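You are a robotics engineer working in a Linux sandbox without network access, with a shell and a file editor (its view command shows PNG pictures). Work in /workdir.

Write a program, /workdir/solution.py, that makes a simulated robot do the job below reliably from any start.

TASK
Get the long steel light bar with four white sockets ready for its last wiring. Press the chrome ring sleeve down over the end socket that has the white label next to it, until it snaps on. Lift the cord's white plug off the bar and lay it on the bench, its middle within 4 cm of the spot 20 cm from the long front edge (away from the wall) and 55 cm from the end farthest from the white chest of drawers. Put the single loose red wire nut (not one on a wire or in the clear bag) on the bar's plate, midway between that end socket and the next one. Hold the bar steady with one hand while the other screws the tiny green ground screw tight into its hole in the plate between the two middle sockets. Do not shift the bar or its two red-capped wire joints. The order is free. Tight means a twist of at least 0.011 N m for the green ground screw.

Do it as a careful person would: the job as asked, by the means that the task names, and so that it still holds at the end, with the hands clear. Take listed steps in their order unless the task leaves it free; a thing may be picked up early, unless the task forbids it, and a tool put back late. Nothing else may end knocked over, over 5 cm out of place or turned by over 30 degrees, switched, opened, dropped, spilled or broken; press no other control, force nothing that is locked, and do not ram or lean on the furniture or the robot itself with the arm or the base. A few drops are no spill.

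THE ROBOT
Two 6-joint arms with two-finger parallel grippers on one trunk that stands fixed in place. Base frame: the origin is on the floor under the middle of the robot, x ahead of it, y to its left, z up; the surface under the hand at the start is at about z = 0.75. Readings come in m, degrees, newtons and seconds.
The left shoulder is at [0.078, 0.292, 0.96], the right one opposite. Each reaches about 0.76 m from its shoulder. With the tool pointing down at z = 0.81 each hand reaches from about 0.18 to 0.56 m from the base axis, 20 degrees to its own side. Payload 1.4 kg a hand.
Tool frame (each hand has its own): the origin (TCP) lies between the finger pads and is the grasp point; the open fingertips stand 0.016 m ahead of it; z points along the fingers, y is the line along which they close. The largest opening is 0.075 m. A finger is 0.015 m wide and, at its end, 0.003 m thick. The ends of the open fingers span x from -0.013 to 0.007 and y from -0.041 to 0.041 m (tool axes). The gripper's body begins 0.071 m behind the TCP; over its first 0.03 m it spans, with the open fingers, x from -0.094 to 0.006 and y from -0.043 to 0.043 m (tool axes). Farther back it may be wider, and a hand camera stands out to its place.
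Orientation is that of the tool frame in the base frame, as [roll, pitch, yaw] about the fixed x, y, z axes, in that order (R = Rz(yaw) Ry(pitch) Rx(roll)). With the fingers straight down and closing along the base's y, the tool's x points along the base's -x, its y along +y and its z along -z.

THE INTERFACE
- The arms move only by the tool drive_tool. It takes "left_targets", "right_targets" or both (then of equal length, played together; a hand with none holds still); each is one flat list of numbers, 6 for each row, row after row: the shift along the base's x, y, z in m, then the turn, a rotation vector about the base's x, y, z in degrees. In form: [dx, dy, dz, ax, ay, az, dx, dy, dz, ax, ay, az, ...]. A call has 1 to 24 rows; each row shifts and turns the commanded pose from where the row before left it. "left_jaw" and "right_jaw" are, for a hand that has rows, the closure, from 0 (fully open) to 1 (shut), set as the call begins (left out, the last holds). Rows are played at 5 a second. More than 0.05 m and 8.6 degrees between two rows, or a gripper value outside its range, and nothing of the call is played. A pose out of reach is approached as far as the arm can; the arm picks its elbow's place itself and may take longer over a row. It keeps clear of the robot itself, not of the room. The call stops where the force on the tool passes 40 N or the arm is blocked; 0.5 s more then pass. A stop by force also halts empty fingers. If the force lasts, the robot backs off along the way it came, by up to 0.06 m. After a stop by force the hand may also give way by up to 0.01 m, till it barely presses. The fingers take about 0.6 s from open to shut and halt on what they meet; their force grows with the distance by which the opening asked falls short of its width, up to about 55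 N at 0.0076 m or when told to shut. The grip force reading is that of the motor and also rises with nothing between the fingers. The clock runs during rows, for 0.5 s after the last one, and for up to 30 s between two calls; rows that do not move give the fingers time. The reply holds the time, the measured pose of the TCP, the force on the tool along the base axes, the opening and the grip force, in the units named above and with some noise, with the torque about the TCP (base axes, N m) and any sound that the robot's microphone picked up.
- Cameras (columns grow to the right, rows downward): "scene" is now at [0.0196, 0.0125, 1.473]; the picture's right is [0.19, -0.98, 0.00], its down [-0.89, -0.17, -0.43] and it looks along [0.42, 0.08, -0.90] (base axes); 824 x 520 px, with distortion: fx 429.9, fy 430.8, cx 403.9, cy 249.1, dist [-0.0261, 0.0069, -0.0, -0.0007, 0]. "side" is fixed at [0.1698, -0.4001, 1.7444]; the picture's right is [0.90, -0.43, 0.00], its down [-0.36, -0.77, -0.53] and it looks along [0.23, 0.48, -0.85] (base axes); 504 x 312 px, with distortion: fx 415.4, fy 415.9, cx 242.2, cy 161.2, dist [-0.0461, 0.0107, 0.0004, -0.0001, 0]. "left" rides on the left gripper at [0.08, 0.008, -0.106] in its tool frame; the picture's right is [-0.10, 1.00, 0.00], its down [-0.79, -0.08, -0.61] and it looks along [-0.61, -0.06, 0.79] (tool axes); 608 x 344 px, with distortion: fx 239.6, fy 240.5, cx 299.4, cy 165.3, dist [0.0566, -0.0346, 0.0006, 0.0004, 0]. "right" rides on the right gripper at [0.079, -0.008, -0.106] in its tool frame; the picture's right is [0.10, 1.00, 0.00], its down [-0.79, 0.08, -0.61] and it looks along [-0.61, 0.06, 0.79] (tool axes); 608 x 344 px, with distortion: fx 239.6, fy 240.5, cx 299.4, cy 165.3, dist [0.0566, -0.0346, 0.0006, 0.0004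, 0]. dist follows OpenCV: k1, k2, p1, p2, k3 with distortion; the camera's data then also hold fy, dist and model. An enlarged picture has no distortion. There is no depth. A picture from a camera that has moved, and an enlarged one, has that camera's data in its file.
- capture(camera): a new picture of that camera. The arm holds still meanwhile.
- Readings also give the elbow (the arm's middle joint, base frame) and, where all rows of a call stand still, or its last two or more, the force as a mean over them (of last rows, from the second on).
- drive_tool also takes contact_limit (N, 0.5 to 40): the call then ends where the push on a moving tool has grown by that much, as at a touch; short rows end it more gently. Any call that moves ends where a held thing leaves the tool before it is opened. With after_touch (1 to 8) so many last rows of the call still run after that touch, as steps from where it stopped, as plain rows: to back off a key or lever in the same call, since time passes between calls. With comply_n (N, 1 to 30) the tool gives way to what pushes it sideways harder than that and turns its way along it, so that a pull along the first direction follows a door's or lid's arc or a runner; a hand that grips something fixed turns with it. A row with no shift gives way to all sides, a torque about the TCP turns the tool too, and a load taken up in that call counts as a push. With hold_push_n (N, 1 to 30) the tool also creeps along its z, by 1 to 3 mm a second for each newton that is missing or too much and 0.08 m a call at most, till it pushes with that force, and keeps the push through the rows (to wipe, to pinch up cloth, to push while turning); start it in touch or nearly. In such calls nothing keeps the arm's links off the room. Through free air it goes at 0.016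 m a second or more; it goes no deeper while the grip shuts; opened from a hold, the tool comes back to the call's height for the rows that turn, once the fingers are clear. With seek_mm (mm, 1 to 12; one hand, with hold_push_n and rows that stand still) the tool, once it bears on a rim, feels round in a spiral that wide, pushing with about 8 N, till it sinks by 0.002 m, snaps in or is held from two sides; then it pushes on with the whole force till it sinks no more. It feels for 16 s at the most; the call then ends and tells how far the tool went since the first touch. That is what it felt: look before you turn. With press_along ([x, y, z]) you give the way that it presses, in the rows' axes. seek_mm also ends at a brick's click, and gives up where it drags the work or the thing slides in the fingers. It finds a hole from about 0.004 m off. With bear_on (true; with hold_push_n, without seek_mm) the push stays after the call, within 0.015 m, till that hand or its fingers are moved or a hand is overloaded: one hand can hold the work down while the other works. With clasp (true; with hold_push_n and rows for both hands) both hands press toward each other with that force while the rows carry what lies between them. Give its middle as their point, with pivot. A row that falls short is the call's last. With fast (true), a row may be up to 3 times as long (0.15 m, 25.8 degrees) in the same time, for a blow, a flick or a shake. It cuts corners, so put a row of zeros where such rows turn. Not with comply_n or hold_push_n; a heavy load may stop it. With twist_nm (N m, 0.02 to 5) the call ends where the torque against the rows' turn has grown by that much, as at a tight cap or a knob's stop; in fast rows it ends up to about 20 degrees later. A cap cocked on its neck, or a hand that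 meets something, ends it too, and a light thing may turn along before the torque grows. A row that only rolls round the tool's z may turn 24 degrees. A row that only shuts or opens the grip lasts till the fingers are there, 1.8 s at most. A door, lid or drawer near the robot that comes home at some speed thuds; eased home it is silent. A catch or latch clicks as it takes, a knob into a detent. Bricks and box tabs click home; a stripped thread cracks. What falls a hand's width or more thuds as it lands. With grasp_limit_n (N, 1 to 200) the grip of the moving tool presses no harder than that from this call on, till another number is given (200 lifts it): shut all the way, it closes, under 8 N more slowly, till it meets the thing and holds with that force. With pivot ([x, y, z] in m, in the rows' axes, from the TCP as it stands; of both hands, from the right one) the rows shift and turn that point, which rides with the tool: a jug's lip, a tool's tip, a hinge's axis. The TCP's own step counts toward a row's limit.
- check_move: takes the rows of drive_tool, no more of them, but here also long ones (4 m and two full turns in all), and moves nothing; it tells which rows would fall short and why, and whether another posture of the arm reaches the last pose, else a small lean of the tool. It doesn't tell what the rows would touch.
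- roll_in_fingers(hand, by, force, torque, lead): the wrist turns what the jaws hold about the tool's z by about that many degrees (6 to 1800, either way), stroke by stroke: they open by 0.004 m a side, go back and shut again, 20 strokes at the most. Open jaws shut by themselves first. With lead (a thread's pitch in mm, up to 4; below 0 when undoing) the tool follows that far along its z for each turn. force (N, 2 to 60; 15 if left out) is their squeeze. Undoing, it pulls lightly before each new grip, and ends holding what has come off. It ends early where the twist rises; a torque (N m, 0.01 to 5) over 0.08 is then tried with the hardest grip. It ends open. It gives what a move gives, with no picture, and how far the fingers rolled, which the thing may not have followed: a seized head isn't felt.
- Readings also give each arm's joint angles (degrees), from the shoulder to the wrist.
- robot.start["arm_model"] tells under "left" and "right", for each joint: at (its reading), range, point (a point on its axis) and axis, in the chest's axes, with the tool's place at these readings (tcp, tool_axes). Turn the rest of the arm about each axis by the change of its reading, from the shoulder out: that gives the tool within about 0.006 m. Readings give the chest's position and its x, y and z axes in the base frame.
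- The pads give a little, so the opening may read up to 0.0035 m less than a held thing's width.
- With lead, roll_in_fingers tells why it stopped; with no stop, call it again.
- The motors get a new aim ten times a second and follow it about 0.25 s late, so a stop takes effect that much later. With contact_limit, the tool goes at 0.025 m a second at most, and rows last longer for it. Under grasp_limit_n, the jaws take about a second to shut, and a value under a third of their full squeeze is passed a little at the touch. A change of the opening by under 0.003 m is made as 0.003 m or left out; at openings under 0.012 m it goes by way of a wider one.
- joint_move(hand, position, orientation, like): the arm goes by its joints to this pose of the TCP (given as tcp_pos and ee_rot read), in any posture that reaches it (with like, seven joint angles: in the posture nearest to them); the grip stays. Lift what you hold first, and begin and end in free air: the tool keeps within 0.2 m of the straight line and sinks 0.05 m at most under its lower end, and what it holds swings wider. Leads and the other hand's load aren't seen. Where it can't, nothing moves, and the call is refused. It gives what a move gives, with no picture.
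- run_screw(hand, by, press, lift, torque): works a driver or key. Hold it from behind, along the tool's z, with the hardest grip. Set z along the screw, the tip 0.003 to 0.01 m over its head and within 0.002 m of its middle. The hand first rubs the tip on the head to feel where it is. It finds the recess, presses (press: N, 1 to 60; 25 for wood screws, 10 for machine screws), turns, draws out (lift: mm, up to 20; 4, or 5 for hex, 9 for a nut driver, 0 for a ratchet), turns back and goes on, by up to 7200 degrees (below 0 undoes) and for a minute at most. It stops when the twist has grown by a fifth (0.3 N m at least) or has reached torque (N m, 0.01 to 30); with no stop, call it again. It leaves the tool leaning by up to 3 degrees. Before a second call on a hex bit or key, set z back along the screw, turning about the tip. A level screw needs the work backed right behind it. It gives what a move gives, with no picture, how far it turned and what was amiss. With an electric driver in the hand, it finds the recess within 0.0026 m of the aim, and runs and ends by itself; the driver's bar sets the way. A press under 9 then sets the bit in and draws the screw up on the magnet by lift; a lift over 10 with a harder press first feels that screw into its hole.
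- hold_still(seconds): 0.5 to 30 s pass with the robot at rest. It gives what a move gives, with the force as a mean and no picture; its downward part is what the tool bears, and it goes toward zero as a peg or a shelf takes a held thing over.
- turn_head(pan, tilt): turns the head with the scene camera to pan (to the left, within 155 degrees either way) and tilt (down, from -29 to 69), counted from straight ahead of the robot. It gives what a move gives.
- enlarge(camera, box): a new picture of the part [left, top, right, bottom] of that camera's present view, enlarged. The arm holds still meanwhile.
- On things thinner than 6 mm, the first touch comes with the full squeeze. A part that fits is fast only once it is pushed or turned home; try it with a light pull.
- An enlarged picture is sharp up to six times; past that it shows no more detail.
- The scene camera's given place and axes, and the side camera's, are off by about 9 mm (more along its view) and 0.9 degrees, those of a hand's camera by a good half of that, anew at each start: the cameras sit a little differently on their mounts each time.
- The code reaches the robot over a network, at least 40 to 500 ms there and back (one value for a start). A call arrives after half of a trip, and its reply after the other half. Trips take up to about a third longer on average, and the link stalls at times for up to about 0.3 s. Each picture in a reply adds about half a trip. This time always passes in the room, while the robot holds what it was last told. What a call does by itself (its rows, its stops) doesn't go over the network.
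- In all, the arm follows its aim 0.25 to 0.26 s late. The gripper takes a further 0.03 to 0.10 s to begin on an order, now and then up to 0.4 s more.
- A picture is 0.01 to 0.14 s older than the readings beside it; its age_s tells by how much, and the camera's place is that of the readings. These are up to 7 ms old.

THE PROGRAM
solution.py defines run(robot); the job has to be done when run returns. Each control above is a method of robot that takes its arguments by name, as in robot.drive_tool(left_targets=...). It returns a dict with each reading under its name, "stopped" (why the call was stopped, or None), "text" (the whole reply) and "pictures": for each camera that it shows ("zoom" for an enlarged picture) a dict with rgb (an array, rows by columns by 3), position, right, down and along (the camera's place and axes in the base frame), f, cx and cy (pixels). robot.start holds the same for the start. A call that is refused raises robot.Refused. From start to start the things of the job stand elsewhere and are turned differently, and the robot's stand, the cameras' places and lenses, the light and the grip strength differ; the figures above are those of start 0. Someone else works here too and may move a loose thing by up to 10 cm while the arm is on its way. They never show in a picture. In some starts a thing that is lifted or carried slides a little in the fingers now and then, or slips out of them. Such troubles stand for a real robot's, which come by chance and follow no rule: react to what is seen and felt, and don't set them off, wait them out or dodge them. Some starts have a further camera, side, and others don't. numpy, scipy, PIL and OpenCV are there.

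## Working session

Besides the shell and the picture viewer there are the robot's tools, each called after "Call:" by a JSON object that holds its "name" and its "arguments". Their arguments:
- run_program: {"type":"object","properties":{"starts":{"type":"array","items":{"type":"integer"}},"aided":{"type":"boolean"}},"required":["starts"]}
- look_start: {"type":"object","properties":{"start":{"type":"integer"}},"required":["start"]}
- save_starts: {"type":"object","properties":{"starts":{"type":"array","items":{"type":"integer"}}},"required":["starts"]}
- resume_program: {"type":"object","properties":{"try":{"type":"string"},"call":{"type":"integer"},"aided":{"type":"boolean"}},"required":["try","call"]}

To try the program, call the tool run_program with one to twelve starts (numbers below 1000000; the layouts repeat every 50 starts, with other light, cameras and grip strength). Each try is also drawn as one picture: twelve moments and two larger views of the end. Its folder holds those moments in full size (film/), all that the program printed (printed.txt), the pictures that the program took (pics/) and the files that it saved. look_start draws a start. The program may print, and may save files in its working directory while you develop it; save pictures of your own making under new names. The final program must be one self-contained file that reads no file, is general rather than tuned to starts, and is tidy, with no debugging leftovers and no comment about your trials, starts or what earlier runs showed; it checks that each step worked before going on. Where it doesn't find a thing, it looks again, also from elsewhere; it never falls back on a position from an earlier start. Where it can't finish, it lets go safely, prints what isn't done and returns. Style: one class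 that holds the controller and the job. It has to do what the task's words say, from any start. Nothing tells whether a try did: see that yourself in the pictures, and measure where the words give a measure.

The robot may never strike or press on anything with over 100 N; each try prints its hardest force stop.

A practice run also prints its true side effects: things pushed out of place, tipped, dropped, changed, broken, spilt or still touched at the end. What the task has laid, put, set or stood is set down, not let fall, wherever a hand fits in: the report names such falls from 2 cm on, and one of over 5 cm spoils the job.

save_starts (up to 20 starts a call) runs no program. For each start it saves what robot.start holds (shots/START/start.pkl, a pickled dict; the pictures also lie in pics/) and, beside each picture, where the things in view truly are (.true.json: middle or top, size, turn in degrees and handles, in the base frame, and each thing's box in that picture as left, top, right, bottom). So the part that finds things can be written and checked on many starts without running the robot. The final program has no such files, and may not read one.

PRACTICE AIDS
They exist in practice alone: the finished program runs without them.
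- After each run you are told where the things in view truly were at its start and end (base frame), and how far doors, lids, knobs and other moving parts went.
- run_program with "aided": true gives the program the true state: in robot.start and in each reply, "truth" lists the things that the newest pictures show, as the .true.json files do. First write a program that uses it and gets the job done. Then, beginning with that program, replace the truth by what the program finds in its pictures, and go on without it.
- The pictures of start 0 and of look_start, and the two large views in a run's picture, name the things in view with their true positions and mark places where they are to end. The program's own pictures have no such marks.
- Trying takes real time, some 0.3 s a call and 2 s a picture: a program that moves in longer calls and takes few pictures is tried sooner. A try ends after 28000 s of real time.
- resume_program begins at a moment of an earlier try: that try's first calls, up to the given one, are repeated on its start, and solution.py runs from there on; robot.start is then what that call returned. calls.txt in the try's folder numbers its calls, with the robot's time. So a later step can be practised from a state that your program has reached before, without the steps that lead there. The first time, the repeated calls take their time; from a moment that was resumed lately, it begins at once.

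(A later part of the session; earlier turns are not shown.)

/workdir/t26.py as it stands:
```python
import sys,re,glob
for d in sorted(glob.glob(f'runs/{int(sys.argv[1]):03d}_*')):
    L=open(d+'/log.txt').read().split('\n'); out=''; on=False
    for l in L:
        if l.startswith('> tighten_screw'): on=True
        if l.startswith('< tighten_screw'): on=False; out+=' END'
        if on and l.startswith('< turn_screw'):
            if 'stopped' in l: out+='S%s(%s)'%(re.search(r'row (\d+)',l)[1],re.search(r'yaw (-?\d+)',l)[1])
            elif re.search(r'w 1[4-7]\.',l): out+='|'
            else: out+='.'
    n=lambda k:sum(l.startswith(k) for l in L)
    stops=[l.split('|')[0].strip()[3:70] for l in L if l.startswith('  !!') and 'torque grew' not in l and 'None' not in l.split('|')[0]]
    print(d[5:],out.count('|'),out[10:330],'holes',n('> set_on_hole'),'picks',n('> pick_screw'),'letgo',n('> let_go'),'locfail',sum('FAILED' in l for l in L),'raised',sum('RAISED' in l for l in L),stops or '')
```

```bash
cd /workdir && wc -l job.py && diff job.py job_v9.py && echo same && awk 'length>120' job.py | wc -l && python3 t26.py 65 2>&1 | tail -30
```

```text
1571 job.py
same
6
065_start2606 12 |.|.|.|.|.|.|S3(112)S3(107) END holes 1 picks 1 letgo 1 locfail 0 raised 0 
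065_start2708 12 |.|.|.|.|.|.|S5(99)S3(94) END holes 1 picks 1 letgo 1 locfail 0 raised 0 
065_start2823 12 |.|.|.|.|.|.|S6(99)S3(91) END holes 1 picks 1 letgo 1 locfail 0 raised 0 
065_start2934 12 |.|.|.|.|.|.|S6(99)S3(92) END holes 1 picks 1 letgo 1 locfail 0 raised 0 
065_start3045 12 |.|.|.|.|.|.|S3(113)S3(108) END holes 1 picks 1 letgo 1 locfail 0 raised 0 
065_start3146 12 |.|.|.|.|.|.|S3(113)S3(107) END holes 1 picks 1 letgo 1 locfail 1 raised 0 
065_start3244 12 |.|.|.|.|.|.|S3(113)S3(107) END holes 1 picks 1 letgo 1 locfail 1 raised 0 
065_start3347 12 |.|.|.|.|.|.|S6(99)S3(93) END holes 1 picks 1 letgo 1 locfail 0 raised 0 
065_start3448 12 |.|.|.|.|.|.|S3(114)S3(106) END holes 1 picks 1 letgo 1 locfail 0 raised 0 
065_start3549 13 |.|.|.|.|.|.|S3(112).|S3(113)S3(105) END holes 1 picks 1 letgo 1 locfail 2 raised 1 ['call 415 stopped in row 3 (left hand): the held thing left the tool']
065_start3600 12 |.|.|.|.|.|.|S3(112)S3(108) END holes 1 picks 1 letgo 1 locfail 1 raised 0 
065_start3701 12 |.|.|.|.|.|.|S3(112)S3(107) END holes 1 picks 1 letgo 1 locfail 1 raised 0 
```

```bash
cd /workdir && sed -n 1,330p job.py
```

```text
"""Gets the light bar ready for its last wiring: ground screw, chrome sleeve, plug and wire nut."""
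from contextlib import suppress
from itertools import product
from types import SimpleNamespace as Record

import cv2
import numpy as np
from scipy.spatial.transform import Rotation

MM = 0.001
UP = np.array([0.0, 0.0, 1.0])
STILL = np.zeros(6)

# The bench, and the plug's spot on it. The chest of drawers stands at its right end.
BENCH = 0.75
CLEAR = BENCH + 0.115
SPOT_FROM_FRONT = 0.20
SPOT_FROM_LEFT_END = 0.55

# The bar, in its own frame: x along it toward the label, z up from the bench.
SOCKETS = np.array([-217.5, -72.5, 72.5, 217.5]) * MM
SOCKET_TOP = 40.5 * MM
PLATE = 1.5 * MM
GROUND_HOLE = np.array([-24 * MM, -12.7 * MM, PLATE])
LABEL = np.array([179 * MM, -27.65 * MM, PLATE])
FLANGE = np.array([185 * MM, -52.2 * MM, PLATE])
NUT_SPOT = np.array([SOCKETS[2:].mean(), -3 * MM, PLATE])
SLEEVE_SEAT = np.array([SOCKETS[3], 0, 21 * MM])
PAST_THE_LEADS = -27 * MM
STROKE = (120, 58)  # The hand's yaws on the bar between which the fingers clear the socket and the leads.

# The small parts.
SCREW_HEIGHT = 6 * MM
SCREW_HEAD = np.array([0, 0, -1.6]) * MM  # The middle of its head, from its top.
SCREW_JUT = 1.4 * MM  # How far it is to jut out below the fingertips.
SCREW_RESTS = (0, 58, 90, 180)  # The tilts at which it can lie.
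SLEEVE_RADIUS = 25 * MM
SLEEVE_HEIGHT = 22 * MM
NUT_RADIUS = 7 * MM
NUT_HEIGHT = 24 * MM
PLUG_MIDDLE = 8.5 * MM

# The gripper, in the tool's frame.
TIP = 16 * MM
PAD_FRONT = 5.5 * MM
SCREW_LEAN = 25
PINCH = np.array([5.4, 0, 16.85]) * MM  # At that lean: on the screw's axis and level with the pads' low corners.
OPEN = 75 * MM
PAD_CORNERS = np.array([[PAD_FRONT, side * OPEN / 2, TIP] for side in (-1, 1)])
JOINTS = [0, 1, 3, 4, 5, 6]
JOINT_STIFFNESS = np.array([80, 80, 80, 40, 10, 10])


class Failed(Exception):
    """A step can't be finished."""


class Slipped(Failed):
    """A thing isn't in the fingers where it should be."""


# ---------------------------------------------------------------- geometry

def rigid(place=(0, 0, 0), turn=np.eye(3)):
    pose = np.eye(4)
    pose[:3, :3], pose[:3, 3] = turn, place
    return pose


def spin(vector):
    return Rotation.from_rotvec(vector).as_matrix()


def about_z(degrees):
    return spin(np.radians(degrees) * UP)


def rotvec(turn):
    return Rotation.from_matrix(turn).as_rotvec()


def put(pose, points):
    return np.asarray(points, float) @ pose[:3, :3].T + pose[:3, 3]


def heading(vector):
    return np.degrees(np.arctan2(vector[1], vector[0]))


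def level(degrees):
    return about_z(degrees)[:, 0]


def tilt_of(pose):
    return np.degrees(np.arctan2(size(pose[:2, 2]), pose[2, 2]))


def upright(pose):
    return tilt_of(pose) < 30


def wrap(degrees, period=360):
    return (degrees + period / 2) % period - period / 2


def size(vector):
    return float(np.linalg.norm(vector))


def motion(twist, pivot):
    """The rigid motion that turns about the pivot by twist[3:] and shifts by twist[:3]."""
    turn = spin(twist[3:])
    return rigid(pivot - turn @ pivot + twist[:3], turn)


def tool_at(tip, yaw, lean=0.0, toward=None):
    """The tool's pose with its fingertips at tip, its camera looking to yaw and its fingers leaning."""
    axis = np.cross(level(yaw if toward is None else toward), UP)
    turn = spin(np.radians(lean) * axis) @ about_z(yaw) @ np.diag([-1.0, 1.0, -1.0])
    return rigid(np.asarray(tip) - TIP * turn[:, 2], turn)


def tip_of(pose):
    return put(pose, TIP * UP)


def yaw_of(pose):
    return heading(-pose[:3, 0])


def forward(arm, angles):
    """The tool's pose at these joint angles, and how it shifts and turns with each of them."""
    pose, points, axes = np.eye(4), [], []
    for point, axis, angle in zip(arm.points, arm.axes, angles - arm.zero):
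        points.append(put(pose, point))
        axes.append(pose[:3, :3] @ axis)
        pose = pose @ motion(np.r_[0, 0, 0, angle * axis], point)
    pose = pose @ arm.home
    return pose, np.vstack([np.cross(axes, pose[:3, 3] - points).T, np.transpose(axes)])


def difference(goal, pose):
    return np.r_[goal[:3, 3] - pose[:3, 3], rotvec(goal[:3, :3] @ pose[:3, :3].T)]


def inverse(arm, goal, angles):
    """The joint angles that come nearest to the goal, and by how much they miss it."""
    scale = np.array([1, 1, 1, 0.3, 0.3, 0.3])
    for _ in range(40):
        pose, jacobian = forward(arm, angles)
        miss, jacobian = scale * difference(goal, pose), scale[:, None] * jacobian
        if size(miss) < 1e-6:
            break
        step = np.linalg.solve(jacobian.T @ jacobian + 1e-6 * np.eye(6), jacobian.T @ miss)
        angles = np.clip(angles + step * min(1, 0.3 / np.abs(step).max()), *arm.limits.T)
    return angles, size(miss)


# ---------------------------------------------------------------- pictures

def make_view(picture):
    """A picture without distortion, with its camera's pose (x right, y down, z ahead)."""
    rgb, f, cx, cy = picture["rgb"], picture["f"], picture["cx"], picture["cy"]
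    if "dist" in picture:
        lens = np.array([[f, 0, cx], [0, picture.get("fy", f), cy], [0, 0, 1]])
        ideal = np.array([[f, 0, cx], [0, f, cy], [0, 0, 1]])
        maps = cv2.initUndistortRectifyMap(lens, picture["dist"], None, ideal, rgb.shape[1::-1], cv2.CV_32FC1)
        rgb = cv2.remap(rgb, *maps, cv2.INTER_CUBIC, borderMode=cv2.BORDER_REPLICATE)
    axes = Rotation.from_matrix(np.transpose([picture[k] for k in ("right", "down", "along")])).as_matrix()
    return Record(rgb=rgb, f=f, centre=np.array([cx, cy]), pose=rigid(picture["position"], axes),
                  hidden=np.zeros(rgb.shape[:2], bool))


def project(view, points):
    local = (np.asarray(points) - view.pose[:3, 3]) @ view.pose[:3, :3]
    return view.centre + view.f * local[..., :2] / np.maximum(local[..., 2:], 1e-3)


def rays(view, pixels):
    flat = (np.asarray(pixels, float) - view.centre) / view.f
    return np.concatenate([flat, np.ones_like(flat[..., :1])], -1) @ view.pose[:3, :3].T


def on_level(view, pixels, z):
    ray = rays(view, pixels)
    return view.pose[:3, 3] + ray * (z - view.pose[2, 3]) / np.minimum(ray[..., 2:], -1e-3)


def sample(image, pixels, method=cv2.INTER_LINEAR):
    pixels = pixels.astype(np.float32)
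    return np.concatenate([cv2.remap(image, part, None, method)
                           for part in np.array_split(pixels, len(pixels) // 30000 + 1)])


def visible(view, pixels):
    inside = np.all((pixels > 2) & (pixels < np.array(view.hidden.shape[::-1]) - 3), -1)
    column, row = np.where(inside[..., None], pixels, 0).round().astype(int).T
    return inside & ~view.hidden[row, column].T


def gradients(view):
    """The slope of the picture's brightness, or of its tint (if it has one) where that is steeper."""
    def slope_of(image):
        return np.dstack([cv2.Sobel(image, cv2.CV_32F, 1, 0), cv2.Sobel(image, cv2.CV_32F, 0, 1)]) / 8

    slope = slope_of(cv2.GaussianBlur(np.sqrt(view.rgb.astype(np.float32).mean(2) + 4), (0, 0), 0.8))
    if hasattr(view, "tint"):
        tint = slope_of(view.tint)
        slope = np.where(np.linalg.norm(tint, axis=2, keepdims=True) > np.linalg.norm(slope, axis=2, keepdims=True),
                         tint, slope)
    slope[view.hidden] = 0
    return slope


def doubled(vectors, floor=0.0):
    """Directions with their angle doubled, so that opposite ones agree; short ones fade out."""
    x, y = vectors[..., 0], vectors[..., 1]
    return np.stack([x * x - y * y, 2 * x * y], -1) / (x * x + y * y + floor ** 2 + 1e-12)[..., None]


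# An outline is an array with a row for each edge point: its place, its tangent and its weight.

def circle(centre, radius, count, weight=1.0):
    angle = np.linspace(0, 2 * np.pi, count, endpoint=False) + 0.1
    out = np.c_[np.cos(angle), np.sin(angle), 0 * angle]
    return np.c_[centre + radius * out, np.cross(UP, out), np.full(count, weight)]


def polyline(corners, spacing, weight=1.0):
    rows = []
    for a, b in zip(np.array(corners[:-1], float), np.array(corners[1:], float)):
        count = max(1, round(size(b - a) / spacing))
        rows += [np.r_[a + (b - a) * (k + 0.5) / count, (b - a) / size(b - a), weight] for k in range(count)]
    return np.array(rows)


def placed(outline, pose):
    return np.c_[put(pose, outline[:, :3]), outline[:, 3:6] @ pose[:3, :3].T, outline[:, 6]]


def facing(outline, centre, eye):
    """Which points of a circle lie on the side that is turned to the eye."""
    return ((outline[:, :2] - centre[:2]) * (eye[:2] - outline[:, :2])).sum(1) > 0


def wall_lines(foot, radius, heights, eye, weight):
    """The two outermost lines of an upright cylinder, as seen from the eye."""
    half = np.degrees(np.arccos(min(1, radius / size((eye - foot)[:2]))))
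    return [polyline([foot + radius * level(heading(eye - foot) + side * half) + z * UP for z in heights], 5 * MM, weight)
            for side in (-1, 1)]


def bar_outline(pose, view):
    """The edges of the bar that the camera can see."""
    eye, parts = put(np.linalg.inv(pose), view.pose[:3, 3]), []
    for x in SOCKETS:
        top = np.array([x, 0, SOCKET_TOP])
        far, near = circle(top, 17 * MM, 28, 1.5), circle(top, 16.45 * MM, 28)
        parts += [far[~facing(far, top, eye)], near[facing(near, top, eye)], circle(top, 14.75 * MM, 28, 1.5)]
        parts += wall_lines(top * [1, 1, 0], 17.05 * MM, (8 * MM, 38 * MM), eye, 1.5)
    parts += [circle(GROUND_HOLE, 1.95 * MM, 10), circle([-2.3 * MM, 1.7 * MM, PLATE], 1.45 * MM, 8, 0.7)]
    label = [LABEL + [x * 25.4 * MM, y * 14.25 * MM, 0] for x, y in ((-1, -1), (1, -1), (1, 1), (-1, 1), (-1, -1))]
    parts.append(polyline(label, 5 * MM, 1.5))
    for side in (-1, 1):
        foot = 0 if side * eye[1] > 52 * MM else PLATE
        for y, z, weight in ((52.2 * MM, 8.3 * MM, 0.9), (52 * MM, foot, 0.4)):
            parts.append(polyline([(x * MM, side * y, z) for x in (-241, 241)], 8 * MM, weight))
        parts.append(polyline([(side * 241 * MM, y * MM, PLATE) for y in (-45, 45)], 6.5 * MM))
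        for x in (166, 169.7):
            parts.append(polyline([(side * x * MM, y * MM, PLATE) for y in (-8.5, 3.5)], 3 * MM))
    outline = np.vstack(parts)
    for x in SOCKETS:
        sight, socket = eye - outline[:, :3], [x, 0] - outline[:, :2]
        nearest = np.clip((socket * sight[:, :2]).sum(1) / (sight[:, :2] ** 2).sum(1),
                          0, np.maximum((SOCKET_TOP - outline[:, 2]) / sight[:, 2], 0))
        clear = np.linalg.norm(socket - nearest[:, None] * sight[:, :2], axis=1) > 16.5 * MM
        outline = outline[clear | (outline[:, 2] > SOCKET_TOP - MM)]
    return placed(outline, pose)


def screw_outline(pose, view):
    """The edges of the screw that the camera can see; the pose is that of the middle of its top."""
    eye = put(np.linalg.inv(pose), view.pose[:3, 3])
    corners = np.array([4.355 * level(angle) for angle in range(30, 400, 60)])
    walls = [[2.05 * level(heading(eye) + side) - depth * UP for depth in (3.3, 5.7)] for side in (-90, 90)]
    outline = np.vstack([polyline(corners, 0.6), polyline(corners - 2.46 * UP, 0.6, 0.5),
                         *(polyline([corner, corner - 2.46 * UP], 0.6, 0.5) for corner in corners[1:]),
                         *(circle(-depth * UP, 4.45, 40, 0.7) for depth in (2.46, 3.18)),
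                         *(polyline(wall, 0.6, 0.7) for wall in walls), circle(-6 * UP, 2, 20, 0.7)])
    sight = outline[:, None, :3] + np.arange(0.3, 9, 0.3)[:, None] * eye / size(eye)
    depth, radius = -sight[..., 2], np.linalg.norm(sight[..., :2], axis=2)
    head = np.abs(sight @ np.transpose([level(angle) for angle in (0, 60, 120)])).max(2) < 3.75
    solid = np.select([depth < 0, depth < 2.46, depth < 3.18, depth < 6], [False, head, radius < 4.4, radius < 2], False)
    return placed(outline[~solid.any(1)] * [MM, MM, MM, 1, 1, 1, 1], pose)


def screw_height(pose):
    """How high the screw's top is over the ground that it rests on."""
    return max(depth * pose[2, 2] + radius * size(pose[:2, 2]) for depth, radius in ((6, 2), (3.18, 3.77), (0, 3.77))) * MM


def sleeve_outline(pose, view):
    """The edges of the sleeve; the pose is that of the middle of its lower end."""
    eye, foot = put(np.linalg.inv(pose), view.pose[:3, 3]), np.zeros(3)
    outside, lip = circle(foot, SLEEVE_RADIUS, 60), circle(1.5 * MM * UP, SLEEVE_RADIUS - 2.2 * MM, 60, 0.5)
    rim = [circle(SLEEVE_HEIGHT * UP, SLEEVE_RADIUS - wall, 70, weight) for wall, weight in ((0.8 * MM, 1), (0, 0.7))]
    return placed(np.vstack([*rim, outside[facing(outside, foot, eye)], lip[~facing(lip, foot, eye)]]), pose)


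def plug_outline(pose, view):
    """The edges of the plug as it lies flat; the pose is that of its middle, with x toward the prongs."""
    eye, lines = put(np.linalg.inv(pose), view.pose[:3, 3]) / MM, []
    for back, front, half, top in ((-7.8, 7, 10.3, 6.3), (7, 9, 11.4, 7.2), (-24, -8.5, 7.8, 4.8)):
        lines.append([(back, half, top), (front, half, top), (front, -half, top), (back, -half, top)])
    lines.append([(-24, -7.8, 4.8), (-24, 7.8, 4.8)])
    lines += [[(x, -8.5, 5.6), (x, 8.5, 5.6)] for x in (-18.5, -15.2, -11.9)]
    prongs = [[(13, y, z), (24.5, y, z)] for y in (-6.35, 6.35) for z in (-3.2, 3.2) if z > 0 or abs(eye[1]) > 25]
    return placed(np.vstack([polyline(np.array(line) * MM, 1.5 * MM, 1 + (line in prongs))
                             for line in lines + prongs]), pose)


def nut_hull(pose, view):
    """The pixels round the wire nut; the pose is that of its middle, with z toward its closed end."""
    rims = [circle(z * NUT_HEIGHT / 2 * UP, radius, 16)[:, :3] for z, radius in ((-1, NUT_RADIUS), (1, 4.6 * MM))]
    return cv2.convexHull(project(view, put(pose, np.vstack(rims))).astype(np.float32))[:, 0]


def seen_edges(view, outline):
    """Where the outline's points lie in the picture, their normals there and their pixels per metre."""
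    pixels = project(view, outline[:, :3])
```

```bash
cd /workdir && sed -n 330,760p job.py
```

```text
    pixels = project(view, outline[:, :3])
    along = project(view, outline[:, :3] + 1e-4 * outline[:, 3:6]) - pixels
    length = np.linalg.norm(along, axis=1) + 1e-9
    return pixels, along[:, ::-1] * [-1, 1] / length[:, None], length * 1e4


def moved_pixels(view, points, twists, pivot):
    """The points' pixels after each of these motions."""
    turns = (view.pose[:3, :3].T @ spin(twists[:, 3:])).astype(np.float32)
    origins = ((pivot + twists[:, :3] - view.pose[:3, 3]) @ view.pose[:3, :3]).astype(np.float32)
    local = (points - pivot).astype(np.float32) @ turns.transpose(0, 2, 1) + origins[:, None]
    return view.centre.astype(np.float32) + np.float32(view.f) * local[..., :2] / np.maximum(local[..., 2:], 1e-3)


def search(view, slope, outline, pivot, spread, count, random):
    """Anneals a swarm of guesses, in units of the spread, toward the best match of edge directions."""
    pixels, normals, scale = seen_edges(view, outline)
    near = np.flatnonzero(np.all((pixels > -40) & (pixels < np.array(slope.shape[1::-1]) + 40), 1))
    guesses = random.normal(size=(count, spread.shape[1]))
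    guesses[0] = 0
    if len(near) < 8:
        return guesses[0]
    wanted = doubled(normals) * (outline[:, 6] * np.sqrt(scale / np.median(scale[near])))[:, None]
    directions, jitter = doubled(slope, 0.15), 0.35 * (6000 / max(count, 6000)) ** 0.3
    for blur, keep, children in ((4, 400, 10), (3, 200, 12), (2.2, 120, 16), (1.6, 60, 24), (1.1, 30, 30),
                                 (0.8, 10, 60), (0.6, 1, 0)):
        used = random.permutation(near)[:max(120, 2000000 // len(guesses))]
        field = cv2.GaussianBlur(directions, (0, 0), blur)
        score = np.concatenate([
            np.einsum("npk,pk->n", sample(field, moved_pixels(view, outline[used, :3], part @ spread.T, pivot)),
                      wanted[used].astype(np.float32))
            for part in np.array_split(guesses, len(guesses) // 4000 + 1)])
        best = guesses[np.argsort(0.004 * (guesses ** 2).sum(1) - score / max(score.max(), 1e-6))[:keep]]
        young = np.repeat(best, children, 0)
        apart = best[random.integers(keep, size=len(young))] - best[random.integers(keep, size=len(young))]
        young += (0.25 * apart * random.random((len(young), 1))
                  + jitter * random.normal(size=young.shape) * random.random((len(young), 1)))
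        guesses, jitter = np.vstack([best, young]), jitter * 0.6
    return guesses[0]


def nearest_edges(view, slope, outline, reach):
    """The picture's edge next to each point of the outline, sought along its normal."""
    pixels, normals, _ = seen_edges(view, outline)
    steps = np.arange(-reach, reach + 0.01, 0.25)
    probes = sample(slope, pixels[:, None] + normals[:, None] * steps[:, None], cv2.INTER_CUBIC)
    across = np.abs((probes * normals[:, None]).sum(2))
    along = np.abs((probes * (normals[:, None, ::-1] * [1, -1])).sum(2))
    peak = (across > 2 * along) & (across > 0.05)
    peak[:, 1:-1] &= (across[:, 1:-1] >= across[:, :-2]) & (across[:, 1:-1] > across[:, 2:])
    peak[:, [0, -1]] = False
    strength = peak * np.sqrt(across) * np.exp(-0.5 * (steps / (0.7 * reach)) ** 2)
    shown = visible(view, pixels)
    return pixels + normals * steps[strength.argmax(1), None], normals, shown & peak.any(1), shown


def fit(view, outline, pivot, spread, random, count=6000, slack=1.0):
    """Moves the outline onto the picture's edges. The spread's columns are the twists it may make.

    Gives the motion, its information matrix, the count of points that match and their share of those in view.
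    """
    slope = gradients(view)
    guess = search(view, slope, outline, pivot, spread, count, random) if count else np.zeros(spread.shape[1])
    information, matched, shown = np.zeros((6, 6)), 0, np.zeros(1)
    for reach in (3, 2, 1.5, 1.5):
        edges, normals, found, shown = nearest_edges(
            view, slope, placed(outline, motion(spread @ guess, pivot)), reach * slack)
        if found.sum() < 6:
            break
        for _ in range(3):
            twists = spread @ guess + np.vstack([np.zeros(6), 1e-3 * np.eye(6)])
            gaps = ((moved_pixels(view, outline[found, :3], twists, pivot) - edges[found]) * normals[found]).sum(2)
            jacobian, gap = (gaps[1:] - gaps[0]).T / 1e-3, gaps[0]
            weight = outline[found, 6] / (1 + (gap / (0.5 * slack)) ** 2) / (0.7 * slack) ** 2
            information = jacobian.T @ (jacobian * weight[:, None])
            guess = guess - np.linalg.solve(spread.T @ information @ spread + np.eye(len(guess)),
                                            spread.T @ jacobian.T @ (weight * gap) + guess)
        matched = int((np.abs(gap) < 0.7 * slack).sum())
    return Record(twist=spread @ guess, motion=motion(spread @ guess, pivot), information=information,
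                  matched=matched, share=matched / max(1, shown.sum()))


def level_grid(middle, reach, step, z):
    """Points on a level plane; rows run along y and columns along x."""
    x, y = np.meshgrid(*(np.arange(m - r, m + r, step) for m, r in zip(middle, reach)))
    return np.dstack([x, y, np.full_like(x, z)])


def ring_response(view, grid, radii):
    """How well level circles of these radii round each grid point follow the picture's edges."""
    step = grid[0, 1, 0] - grid[0, 0, 0]
    pixels = project(view, grid)
    flat = Record(rgb=sample(view.rgb, pixels, cv2.INTER_CUBIC), hidden=~visible(view, pixels))
    directions = doubled(gradients(flat), 0.15)
    half = int(max(radii) / step) + 3
    offsets = np.dstack(np.meshgrid(*[np.arange(-half, half + 1.0)] * 2))
    band = sum(np.exp(-0.5 * (np.linalg.norm(offsets, axis=2) - radius / step) ** 2) for radius in radii)
    kernel = (doubled(offsets) * (band / band.sum())[..., None]).astype(np.float32)
    return sum(cv2.filter2D(directions[..., k], -1, kernel[..., k]) for k in range(2))


def fit_bar(view, poses, shift, random, count):
    """The bar's best fit near these poses, either way round; its distance is less sure than its direction."""
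    sight = poses[0][:3, 3] - view.pose[:3, 3]
    spread = np.diag([shift, shift, shift, 0.015, 0.015, 3 * shift])
    spread[:3, :3] += 2.5 * shift * np.outer(sight, sight) / (sight @ sight)
    poses = [pose @ rigid(turn=about_z(way)) for pose in poses for way in (0, 180)]
    return best_fit(view, bar_outline, poses, spread, random, count, 1)


def find_bar(view, random):
    """The bar's pose from four rings in a row; its label and holes tell which way round it lies."""
    step = 2 * MM
    grid = level_grid((0.5, 0), (0.4, 0.7), step, BENCH + SOCKET_TOP)
    rings = cv2.dilate(np.clip(ring_response(view, grid, [16 * MM]), 0, 0.5), np.ones((3, 3)))
    guesses = []
    for yaw, scale in product(np.arange(0, 180, 1.0), (0.975, 1, 1.025)):
        total = sum(cv2.warpAffine(rings, np.c_[np.eye(2), -x / step * level(yaw)[:2]], rings.shape[::-1])
                    for x in scale * SOCKETS)
        guesses.append((total.max(), yaw, grid[np.unravel_index(total.argmax(), total.shape)]))
    poses = []
    for _, yaw, middle in sorted(guesses, key=lambda guess: -guess[0]):
        pose = rigid(middle - SOCKET_TOP * UP, about_z(yaw))
        if all(size(difference(pose, other) * [1, 1, 1, 0, 0, 0.3]) > 0.04 for other in poses):
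            poses.append(pose)
    best = fit_bar(view, poses[:3], 4 * MM, random, 2000).pose
    return fit_bar(view, [best @ rigid([2 * x, 0, 0]) for x in (0, *SOCKETS[1:3])], 4 * MM, random, 3000).pose


def blobs(mask):
    """The connected parts of a mask, the largest first, each as an array of its pixels."""
    count, labels = cv2.connectedComponents(mask.astype(np.uint8))
    areas = np.bincount(labels.ravel())
    order = sorted(range(1, count), key=lambda k: -areas[k])[:40]
    return [np.argwhere(labels == k)[:, ::-1].astype(float) for k in order]


def tint(view, colour):
    """How far each pixel leans to red, yellow or green, beyond the picture's own cast."""
    r, g, b = np.moveaxis(cv2.GaussianBlur(view.rgb.astype(np.float32), (0, 0), 0.7 + view.f / 2000), 2, 0)
    more, less = {"red": (r, g), "yellow": (g, b), "green": (g, r)}[colour]
    lead = (more - less) / (more + less + 10)
    return (lead - np.median(lead)) * ~view.hidden


def flattened(view, image, grid):
    """The image as it falls on a level grid; zero where the camera doesn't see."""
    pixels = project(view, grid)
    return sample(image, pixels) * visible(view, pixels)


def peaks(score, count, apart):
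    """The indices of the highest points of a map that lie some way apart."""
    tops = np.argwhere(score >= cv2.dilate(score, np.ones((2 * apart + 1,) * 2)))
    return [tuple(top) for top in tops[np.argsort(-score[tuple(tops.T)])[:count]]]


def best_fit(view, outline_of, poses, spread, random, count, slack):
    """Fits a thing's outline from each of these poses and gives the fit that matches most."""
    best = None
    for pose in poses:
        result = fit(view, outline_of(pose, view), pose[:3, 3], spread, random, count, slack)
        if best is None or result.matched > best.matched:
            best, best.pose = result, result.motion @ pose
    return best


def find_sleeve(view, near, reach, random):
    """The sleeve's pose on the bench, or None."""
    grid = level_grid(near, (reach + 0.04,) * 2, 1.5 * MM, BENCH + SLEEVE_HEIGHT)
    rings = ring_response(view, grid, [SLEEVE_RADIUS - 0.4 * MM])
    poses = [rigid(grid[top] - SLEEVE_HEIGHT * UP) for top in peaks(rings, 3, 10)]
    best = best_fit(view, sleeve_outline, poses, np.diag([2, 2, 2, 10, 10, 0]) * MM, random, 2000, 1.5)
    return best.pose if best.matched > 70 and best.share > 0.44 else None


def find_plug(view, near, reach, random):
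    """The pose of the plug, found by its two brass prongs, or None."""
    yellow = tint(view, "yellow")
    grid = level_grid(near, (reach + 0.03,) * 2, MM, BENCH + PLUG_MIDDLE + 1.5 * MM)
    flat = flattened(view, np.clip(yellow, -0.02, 0.15), grid).astype(np.float32)
    offsets, yaws, scores = np.dstack(np.meshgrid(*[np.arange(-26.0, 27)] * 2)), np.arange(0, 360, 10), []
    for yaw in yaws:
        x, y = np.moveaxis(offsets @ about_z(yaw)[:2, :2], 2, 0)
        strips = [np.exp(-((y - at) / 1.5) ** 2) * (abs(x - 18) < 7) for at in (-6.35, 6.35, 0)]
        one, other, gap, body = (cv2.filter2D(flat, -1, strip / strip.sum())
                                 for strip in strips + [(abs(x + 2) < 8) & (abs(y) < 9)])
        scores.append(np.minimum(one, other) - 0.5 * gap - 0.5 * abs(body))
    scores = np.array(scores)
    poses = []
    for top in peaks(scores.max(0), 3, 8):
        yaw, middle = yaws[scores[(slice(None), *top)].argmax()], grid[top] - 1.5 * MM * UP
        poses += [rigid(middle, about_z(yaw)), rigid(middle + 35 * MM * level(yaw), about_z(yaw + 180))]
    view.tint = 10 * yellow
    best = best_fit(view, plug_outline, poses, np.diag([3, 3, 1, 40, 40, 130]) * MM, random, 3000, 1.5)
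    del view.tint
    return best.pose if scores.max() > 0.015 and best.matched > 45 and best.share > 0.4 else None


def find_cord(view, bar, along):
    """The point where the white cord passes this place along the bar, in front of the sockets, or None."""
    x, y = np.meshgrid(np.arange(-12, 13) * MM, np.arange(-55, -8, 0.5) * MM)
    bright, best = np.log(view.rgb.astype(np.float32).mean(2) + 4), (0.08, None)
    for slope in np.arange(-0.4, 0.41, 0.05):
        pixels = project(view, put(bar, np.dstack([along + x, y + slope * x, np.full_like(x, 4.5 * MM)])))
        across = np.median(sample(bright, pixels), axis=1)
        ridge = np.minimum(across[7:-15], across[15:-7]) - np.maximum(across[:-22], across[22:])
        ridge = np.convolve(ridge, np.ones(3) / 3, "same") * visible(view, pixels)[11:-11].all(1)
        if ridge.max() > best[0]:
            best = ridge.max(), put(bar, [along, y[11 + ridge.argmax(), 0], PLATE])
    return best[1]


def strongest_line(score, grid, headings):
    """The level line along which a map's score adds up highest: its normal, its offset and that sum."""
    lines = []
    for normal in map(level, headings):
        offsets = (grid @ normal).ravel()
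        sums = np.convolve(np.bincount(((offsets - offsets.min()) / (3 * MM)).astype(int), score.ravel()), [1, 2, 1], "same")
        lines.append((normal, offsets.min() + (sums.argmax() + 0.5) * 3 * MM, sums.max() / 4))
    return max(lines, key=lambda line: line[2])


def find_spot(views):
    """The plug's spot, from the white band along the bench's front and from its left end, or None."""
    def brighter(grid, *shifts):
        """By how much the views show each grid point brighter than all its neighbours at these shifts."""
        total = 0
        for view in views:
            grey = view.rgb.astype(np.float32).mean(2) + 4
            here, *beside = (flattened(view, grey, grid + shift) for shift in (0, *shifts))
            lead = np.log(np.maximum(here, 1) / np.maximum(np.max(beside, 0), 1))
            total = total + np.clip(lead - 0.1, 0, 0.4) * np.all(beside, 0)
        return total

    grid, ahead, left = level_grid((0.15, 0), (0.15, 1.2), 3 * MM, BENCH), level(0), level(90)
    inward, front, band = strongest_line(brighter(grid, 16 * MM * ahead, -16 * MM * ahead), grid, np.arange(-8, 8, 0.2))
    grid = level_grid((front + 0.5, 0.75), (0.22, 0.25), 3 * MM, BENCH)
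    leftward, end, step = strongest_line(brighter(grid - 4 * MM * left, 8 * MM * left), grid, [heading(inward) + 90])
    if band < 20 or step < 12:
        return None
    return (front - 6 * MM + SPOT_FROM_FRONT) * inward + (end - SPOT_FROM_LEFT_END) * leftward + BENCH * UP


def find_nuts(view, favour):
    """The red things of a wire nut's size and shape, the likeliest first; an upright fit gets this head start."""
    red, found = tint(view, "red"), []
    for patch in blobs(red > 0.2):
        left, top = np.maximum(patch.min(0).astype(int) - 20, 0)
        mask = np.zeros((np.ptp(patch, axis=0).astype(int) + 41)[::-1], np.uint8)
        cv2.fillConvexPoly(mask, cv2.convexHull((patch - [left, top]).astype(np.int32)), 1)
        aim = np.argwhere(mask).mean(0)[::-1] + [left, top]
        lying = [about_z(yaw) @ spin([0, np.radians(95), 0]) for yaw in range(0, 360, 15)]
        options = []
        for turn, z in [(np.eye(3), NUT_HEIGHT / 2)] + [(turn, NUT_RADIUS - MM) for turn in lying]:
            pose = rigid(on_level(view, aim, BENCH + z), turn)
            moments = cv2.moments(nut_hull(pose, view))
            shift = aim - np.array([moments["m10"], moments["m01"]]) / max(moments["m00"], 1e-6)
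            pose = rigid(on_level(view, aim + shift, BENCH + z), turn)
            model = cv2.fillConvexPoly(0 * mask, (16 * (nut_hull(pose, view) - [left, top])).astype(np.int32), 1, 8, 4)
            options.append(Record(pose=pose, share=(model & mask).sum() / (model | mask).sum()))
        found.append(max(options, key=lambda option: option.share + favour * upright(option.pose)))
    return sorted((nut for nut in found if nut.share > 0.5), key=lambda nut: -nut.share)


def find_screw(view, near, reach, _):
    """The rough pose of the top of the green screw, from the greenest speck of its size, or None."""
    green, best = tint(view, "green"), (0, None)
    for patch in blobs((green > 0.08) & (tint(view, "yellow") > -0.01)):
        place = on_level(view, patch.mean(0), BENCH + 4.5 * MM)
        across = np.sqrt(len(patch)) * size(place - view.pose[:3, 3]) / view.f
        strength = sample(green, patch[None]).max()
        if 3 * MM < across < 13 * MM and size((place - near)[:2]) < reach and strength > best[0]:
            best = strength, rigid(place + 1.5 * MM * UP)
    return best[1]


def fit_screw(view, near, turns, wobble, random):
    """The pose of the screw's top in a close picture, or None. It is turned about like one of these turns."""
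    green = tint(view, "green")
    marks = np.argwhere((green > max(0.03, 0.3 * np.percentile(green, 99.5))) & ~view.hidden)[:, ::-1]
    if len(marks) < 30:
        return None
    view.tint = 30 * green
    ray = rays(view, np.median(marks, 0))
    ray /= size(ray)
    middle = view.pose[:3, 3] + ray * (size(near - view.pose[:3, 3]) + MM)
    spread = np.diag([0.8 * MM, 0.8 * MM, 0.8 * MM, wobble, wobble, 0.2])
    spread[:3, :3] += 1.5 * MM * np.outer(ray, ray)
    poses = [rigid(middle - turn @ SCREW_HEAD, turn) for turn in turns]
    best = best_fit(view, screw_outline, poses, spread, random, max(800, 12000 // len(poses)), 1.3)
    if len(poses) > 3:
        best = best_fit(view, screw_outline, [best.pose], spread, random, 3000, 1.3)
    return best.pose if best.share > 0.33 and best.matched > 28 else None


def pad_corner(view, guess, inward):
    """The pixel of a dark fingertip's inner corner in front of a plain, bright ground, or None."""
    grey = cv2.resize(view.rgb.astype(np.float32).mean(2), None, fx=3, fy=3, interpolation=cv2.INTER_CUBIC)
    column, row = np.meshgrid(np.arange(grey.shape[1]), np.arange(grey.shape[0]))
    window = (np.abs(column - 3 * guess[0]) < 0.33 * view.f) & (np.abs(row - 3 * guess[1]) < 0.33 * view.f)
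    dark, bright = np.percentile(grey[window], [1, 60])
    _, labels = cv2.connectedComponents(((grey < (dark + bright) / 2) & window).astype(np.uint8))
    foot = labels[row[window].max()]
    if bright < dark + 40 or not foot.any():
        return None
    finger = labels == np.bincount(foot[foot > 0]).argmax()
    corner = np.argmax(np.where(finger, 0.8 * inward * column - row, -np.inf))
    x, y = column.flat[corner], row.flat[corner]
    ground = (np.hypot(column - x, row - y) < 0.09 * view.f) & (row < y - 0.02 * view.f)
    if not ground.any() or grey[ground].min() < dark + 0.7 * (bright - dark):
        return None
    return (np.array([x, y]) + 0.5) / 3 - 0.5


def gripper_hulls(width):
    """Corner points of the two fingers and of the gripper's body."""
    finger = np.array([(6, 0, 16), (-8, 0, 16), (6, 4, 16), (-8, 4, 16), (-39, 0, -21), (-59, 0, -47),
                       (6, 9, -15), (6, 18, -32), (6, 24, -64), (6, 0, -64), (-59, 24, -64)]) * MM
    body = np.array([(x, y, z) for x in (-94, 6) for y in (-43, 43) for z in (-68, -80)]) * MM
    return [(finger + [0, width / 2, 0]) * [1, side, 1] for side in (-1, 1)] + [body]


class Job:
    def __init__(self, robot):
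        self.robot = robot
        self.now = dict(robot.start)
        self.random = np.random.default_rng(0)
        self.left, self.right = self.model_arm("left"), self.model_arm("right")
        self.bar = self.overview = self.head = self.gaze = self.spot = None
        self.other_nuts = []
        self.plate_error = 0.0
        self.name_things()

    def name_things(self):
        """The loose things, each with the hand that takes it, its finder and its last known pose."""
        self.plug = Record(name="plug", arm=self.left, find=find_plug, zoom=2, pose=None)
        self.screw = Record(name="ground screw", arm=self.left, find=find_screw, zoom=2.5, pose=None)
        self.sleeve = Record(name="sleeve", arm=self.right, find=find_sleeve, zoom=2, pose=None)
        self.nut = Record(name="wire nut", arm=self.right, find=self.find_nut, zoom=2, pose=None)

    # ------------------------------------------------------------ the arms

    def model_arm(self, name):
        """An arm's kinematics and camera mount. Its errors are six joint offsets and a shift."""
        model = self.now["arm_model"][name]
        chest = rigid(self.now["chest position"], np.transpose(self.now["chest axes"]))
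        axes = np.array(model["axis"])[JOINTS] @ chest[:3, :3].T
        home = chest @ rigid(model["tcp"], np.transpose(model["tool_axes"]))
        home[:3, :3] = Rotation.from_matrix(home[:3, :3]).as_matrix()
        whole = make_view(self.now["pictures"][name])
        lens = np.linalg.inv(home) @ whole.pose
        zero = np.radians(model["at"])[JOINTS]
        return Record(name=name, points=put(chest, model["point"])[JOINTS], zero=zero, home=home,
                      axes=axes / np.linalg.norm(axes, axis=1, keepdims=True),
                      limits=np.radians(model["range"])[JOINTS], lens=lens, mount=lens, reading=home,
                      errors=np.zeros(9), seen_at=zero, whole=whole, holds=0.0, calibrated=False,
                      doubt=np.diag(np.r_[np.radians([1.2, 0.8, 0.8, 0.8, 0.8, 3.5]), [0.012, 0.012, 0.008]] ** 2))

    def call(self, control, **arguments):
        reply = getattr(self.robot, control)(**arguments)
        self.now.update(reply)
        for arm in (self.left, self.right):
            if arm.name + "_tcp_pos" in reply:
                turn = Rotation.from_euler("xyz", reply[arm.name + "_ee_rot"], degrees=True).as_matrix()
                arm.reading = rigid(reply[arm.name + "_tcp_pos"], turn)
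        return reply

    def read(self, arm, what):
        return np.array(self.now[f"{arm.name}_{what}"])

    def angles(self, arm):
        """The joint angles as they truly stand."""
        return inverse(arm, arm.reading, np.radians(self.read(arm, "joint angles"))[JOINTS])[0] + arm.errors[:6]

    def pose(self, arm):
        """The tool's true pose."""
        return rigid(arm.errors[6:]) @ forward(arm, self.angles(arm))[0]

    def tip(self, arm):
        return tip_of(self.pose(arm))

    def solve(self, arm, goal):
        """The true joint angles for a true pose, and by how much they miss it."""
        goal = rigid(-arm.errors[6:]) @ goal
        bearing = heading(goal[:3, 3] - arm.points[0])
        roll, sense = np.clip(wrap(heading(-goal[:3, 0]) - bearing), -110, 110), arm.axes[0, 2]
        return inverse(arm, goal, np.radians([sense * bearing, 45, 90, 45, 90, -sense * roll]))

    def reachable(self, arm, goal):
        """Whether the pose is in reach with the elbow well bent; a straight arm reads its friction as a large force."""
        angles, miss = self.solve(arm, goal)
        read = angles - arm.errors[:6]
        room = np.degrees(np.minimum(read - arm.limits[:, 0], arm.limits[:, 1] - read))
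        return miss < 1e-4 and room.min() > 2 and np.degrees(read[2]) > 35

    def as_read(self, arm, goal):
        """What the readings say when the tool truly stands at the goal."""
        angles, _ = self.solve(arm, goal)
        return (forward(arm, angles - arm.errors[:6])[0] @ np.linalg.inv(forward(arm, angles)[0])
                @ rigid(-arm.errors[6:]) @ goal)

    def in_reach(self, arm, pose, height=0.0, least=0):
        """The pose raised by a height and leant about its fingertips, away from the shoulder, till it is in reach."""
        pose = rigid(height * UP) @ pose
        axis = np.cross(level(self.bearing(arm, tip_of(pose))), UP)
        for lean in np.radians(np.arange(least, 45)):
            goal = motion(np.r_[0, 0, 0, lean * axis], tip_of(pose)) @ pose
            if self.reachable(arm, goal):
                return goal
        raise Failed(f"the {arm.name} hand can't reach {np.round(tip_of(pose), 2)}")

    def least_lean(self, arm, places):
        """The least lean toward the camera's side with which all these fingertip places and yaws are in reach."""
        for lean in range(40):
            if all(self.reachable(arm, tool_at(tip, yaw, lean)) for tip, yaw in places):
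                return lean + 1
        raise Failed(f"the {arm.name} hand can't reach {np.round(places[0][0], 2)}")

    def bearing(self, arm, point):
        return heading(point - arm.points[0])

    def play(self, arm, rows, width=None, **options):
        """Plays rows of shifts and turns (m and radians), up to the first stop."""
        rows = np.reshape(rows, (-1, 6)) * [1, 1, 1, *[np.degrees(1)] * 3]
        if width is not None:
            options[arm.name + "_jaw"] = float(np.clip(1 - width / OPEN, 0, 1))
        for first in range(0, len(rows), 24):
            reply = self.call("drive_tool", **{arm.name + "_targets": rows[first:first + 24].ravel().tolist()}, **options)
            if reply["stopped"]:
                break
```

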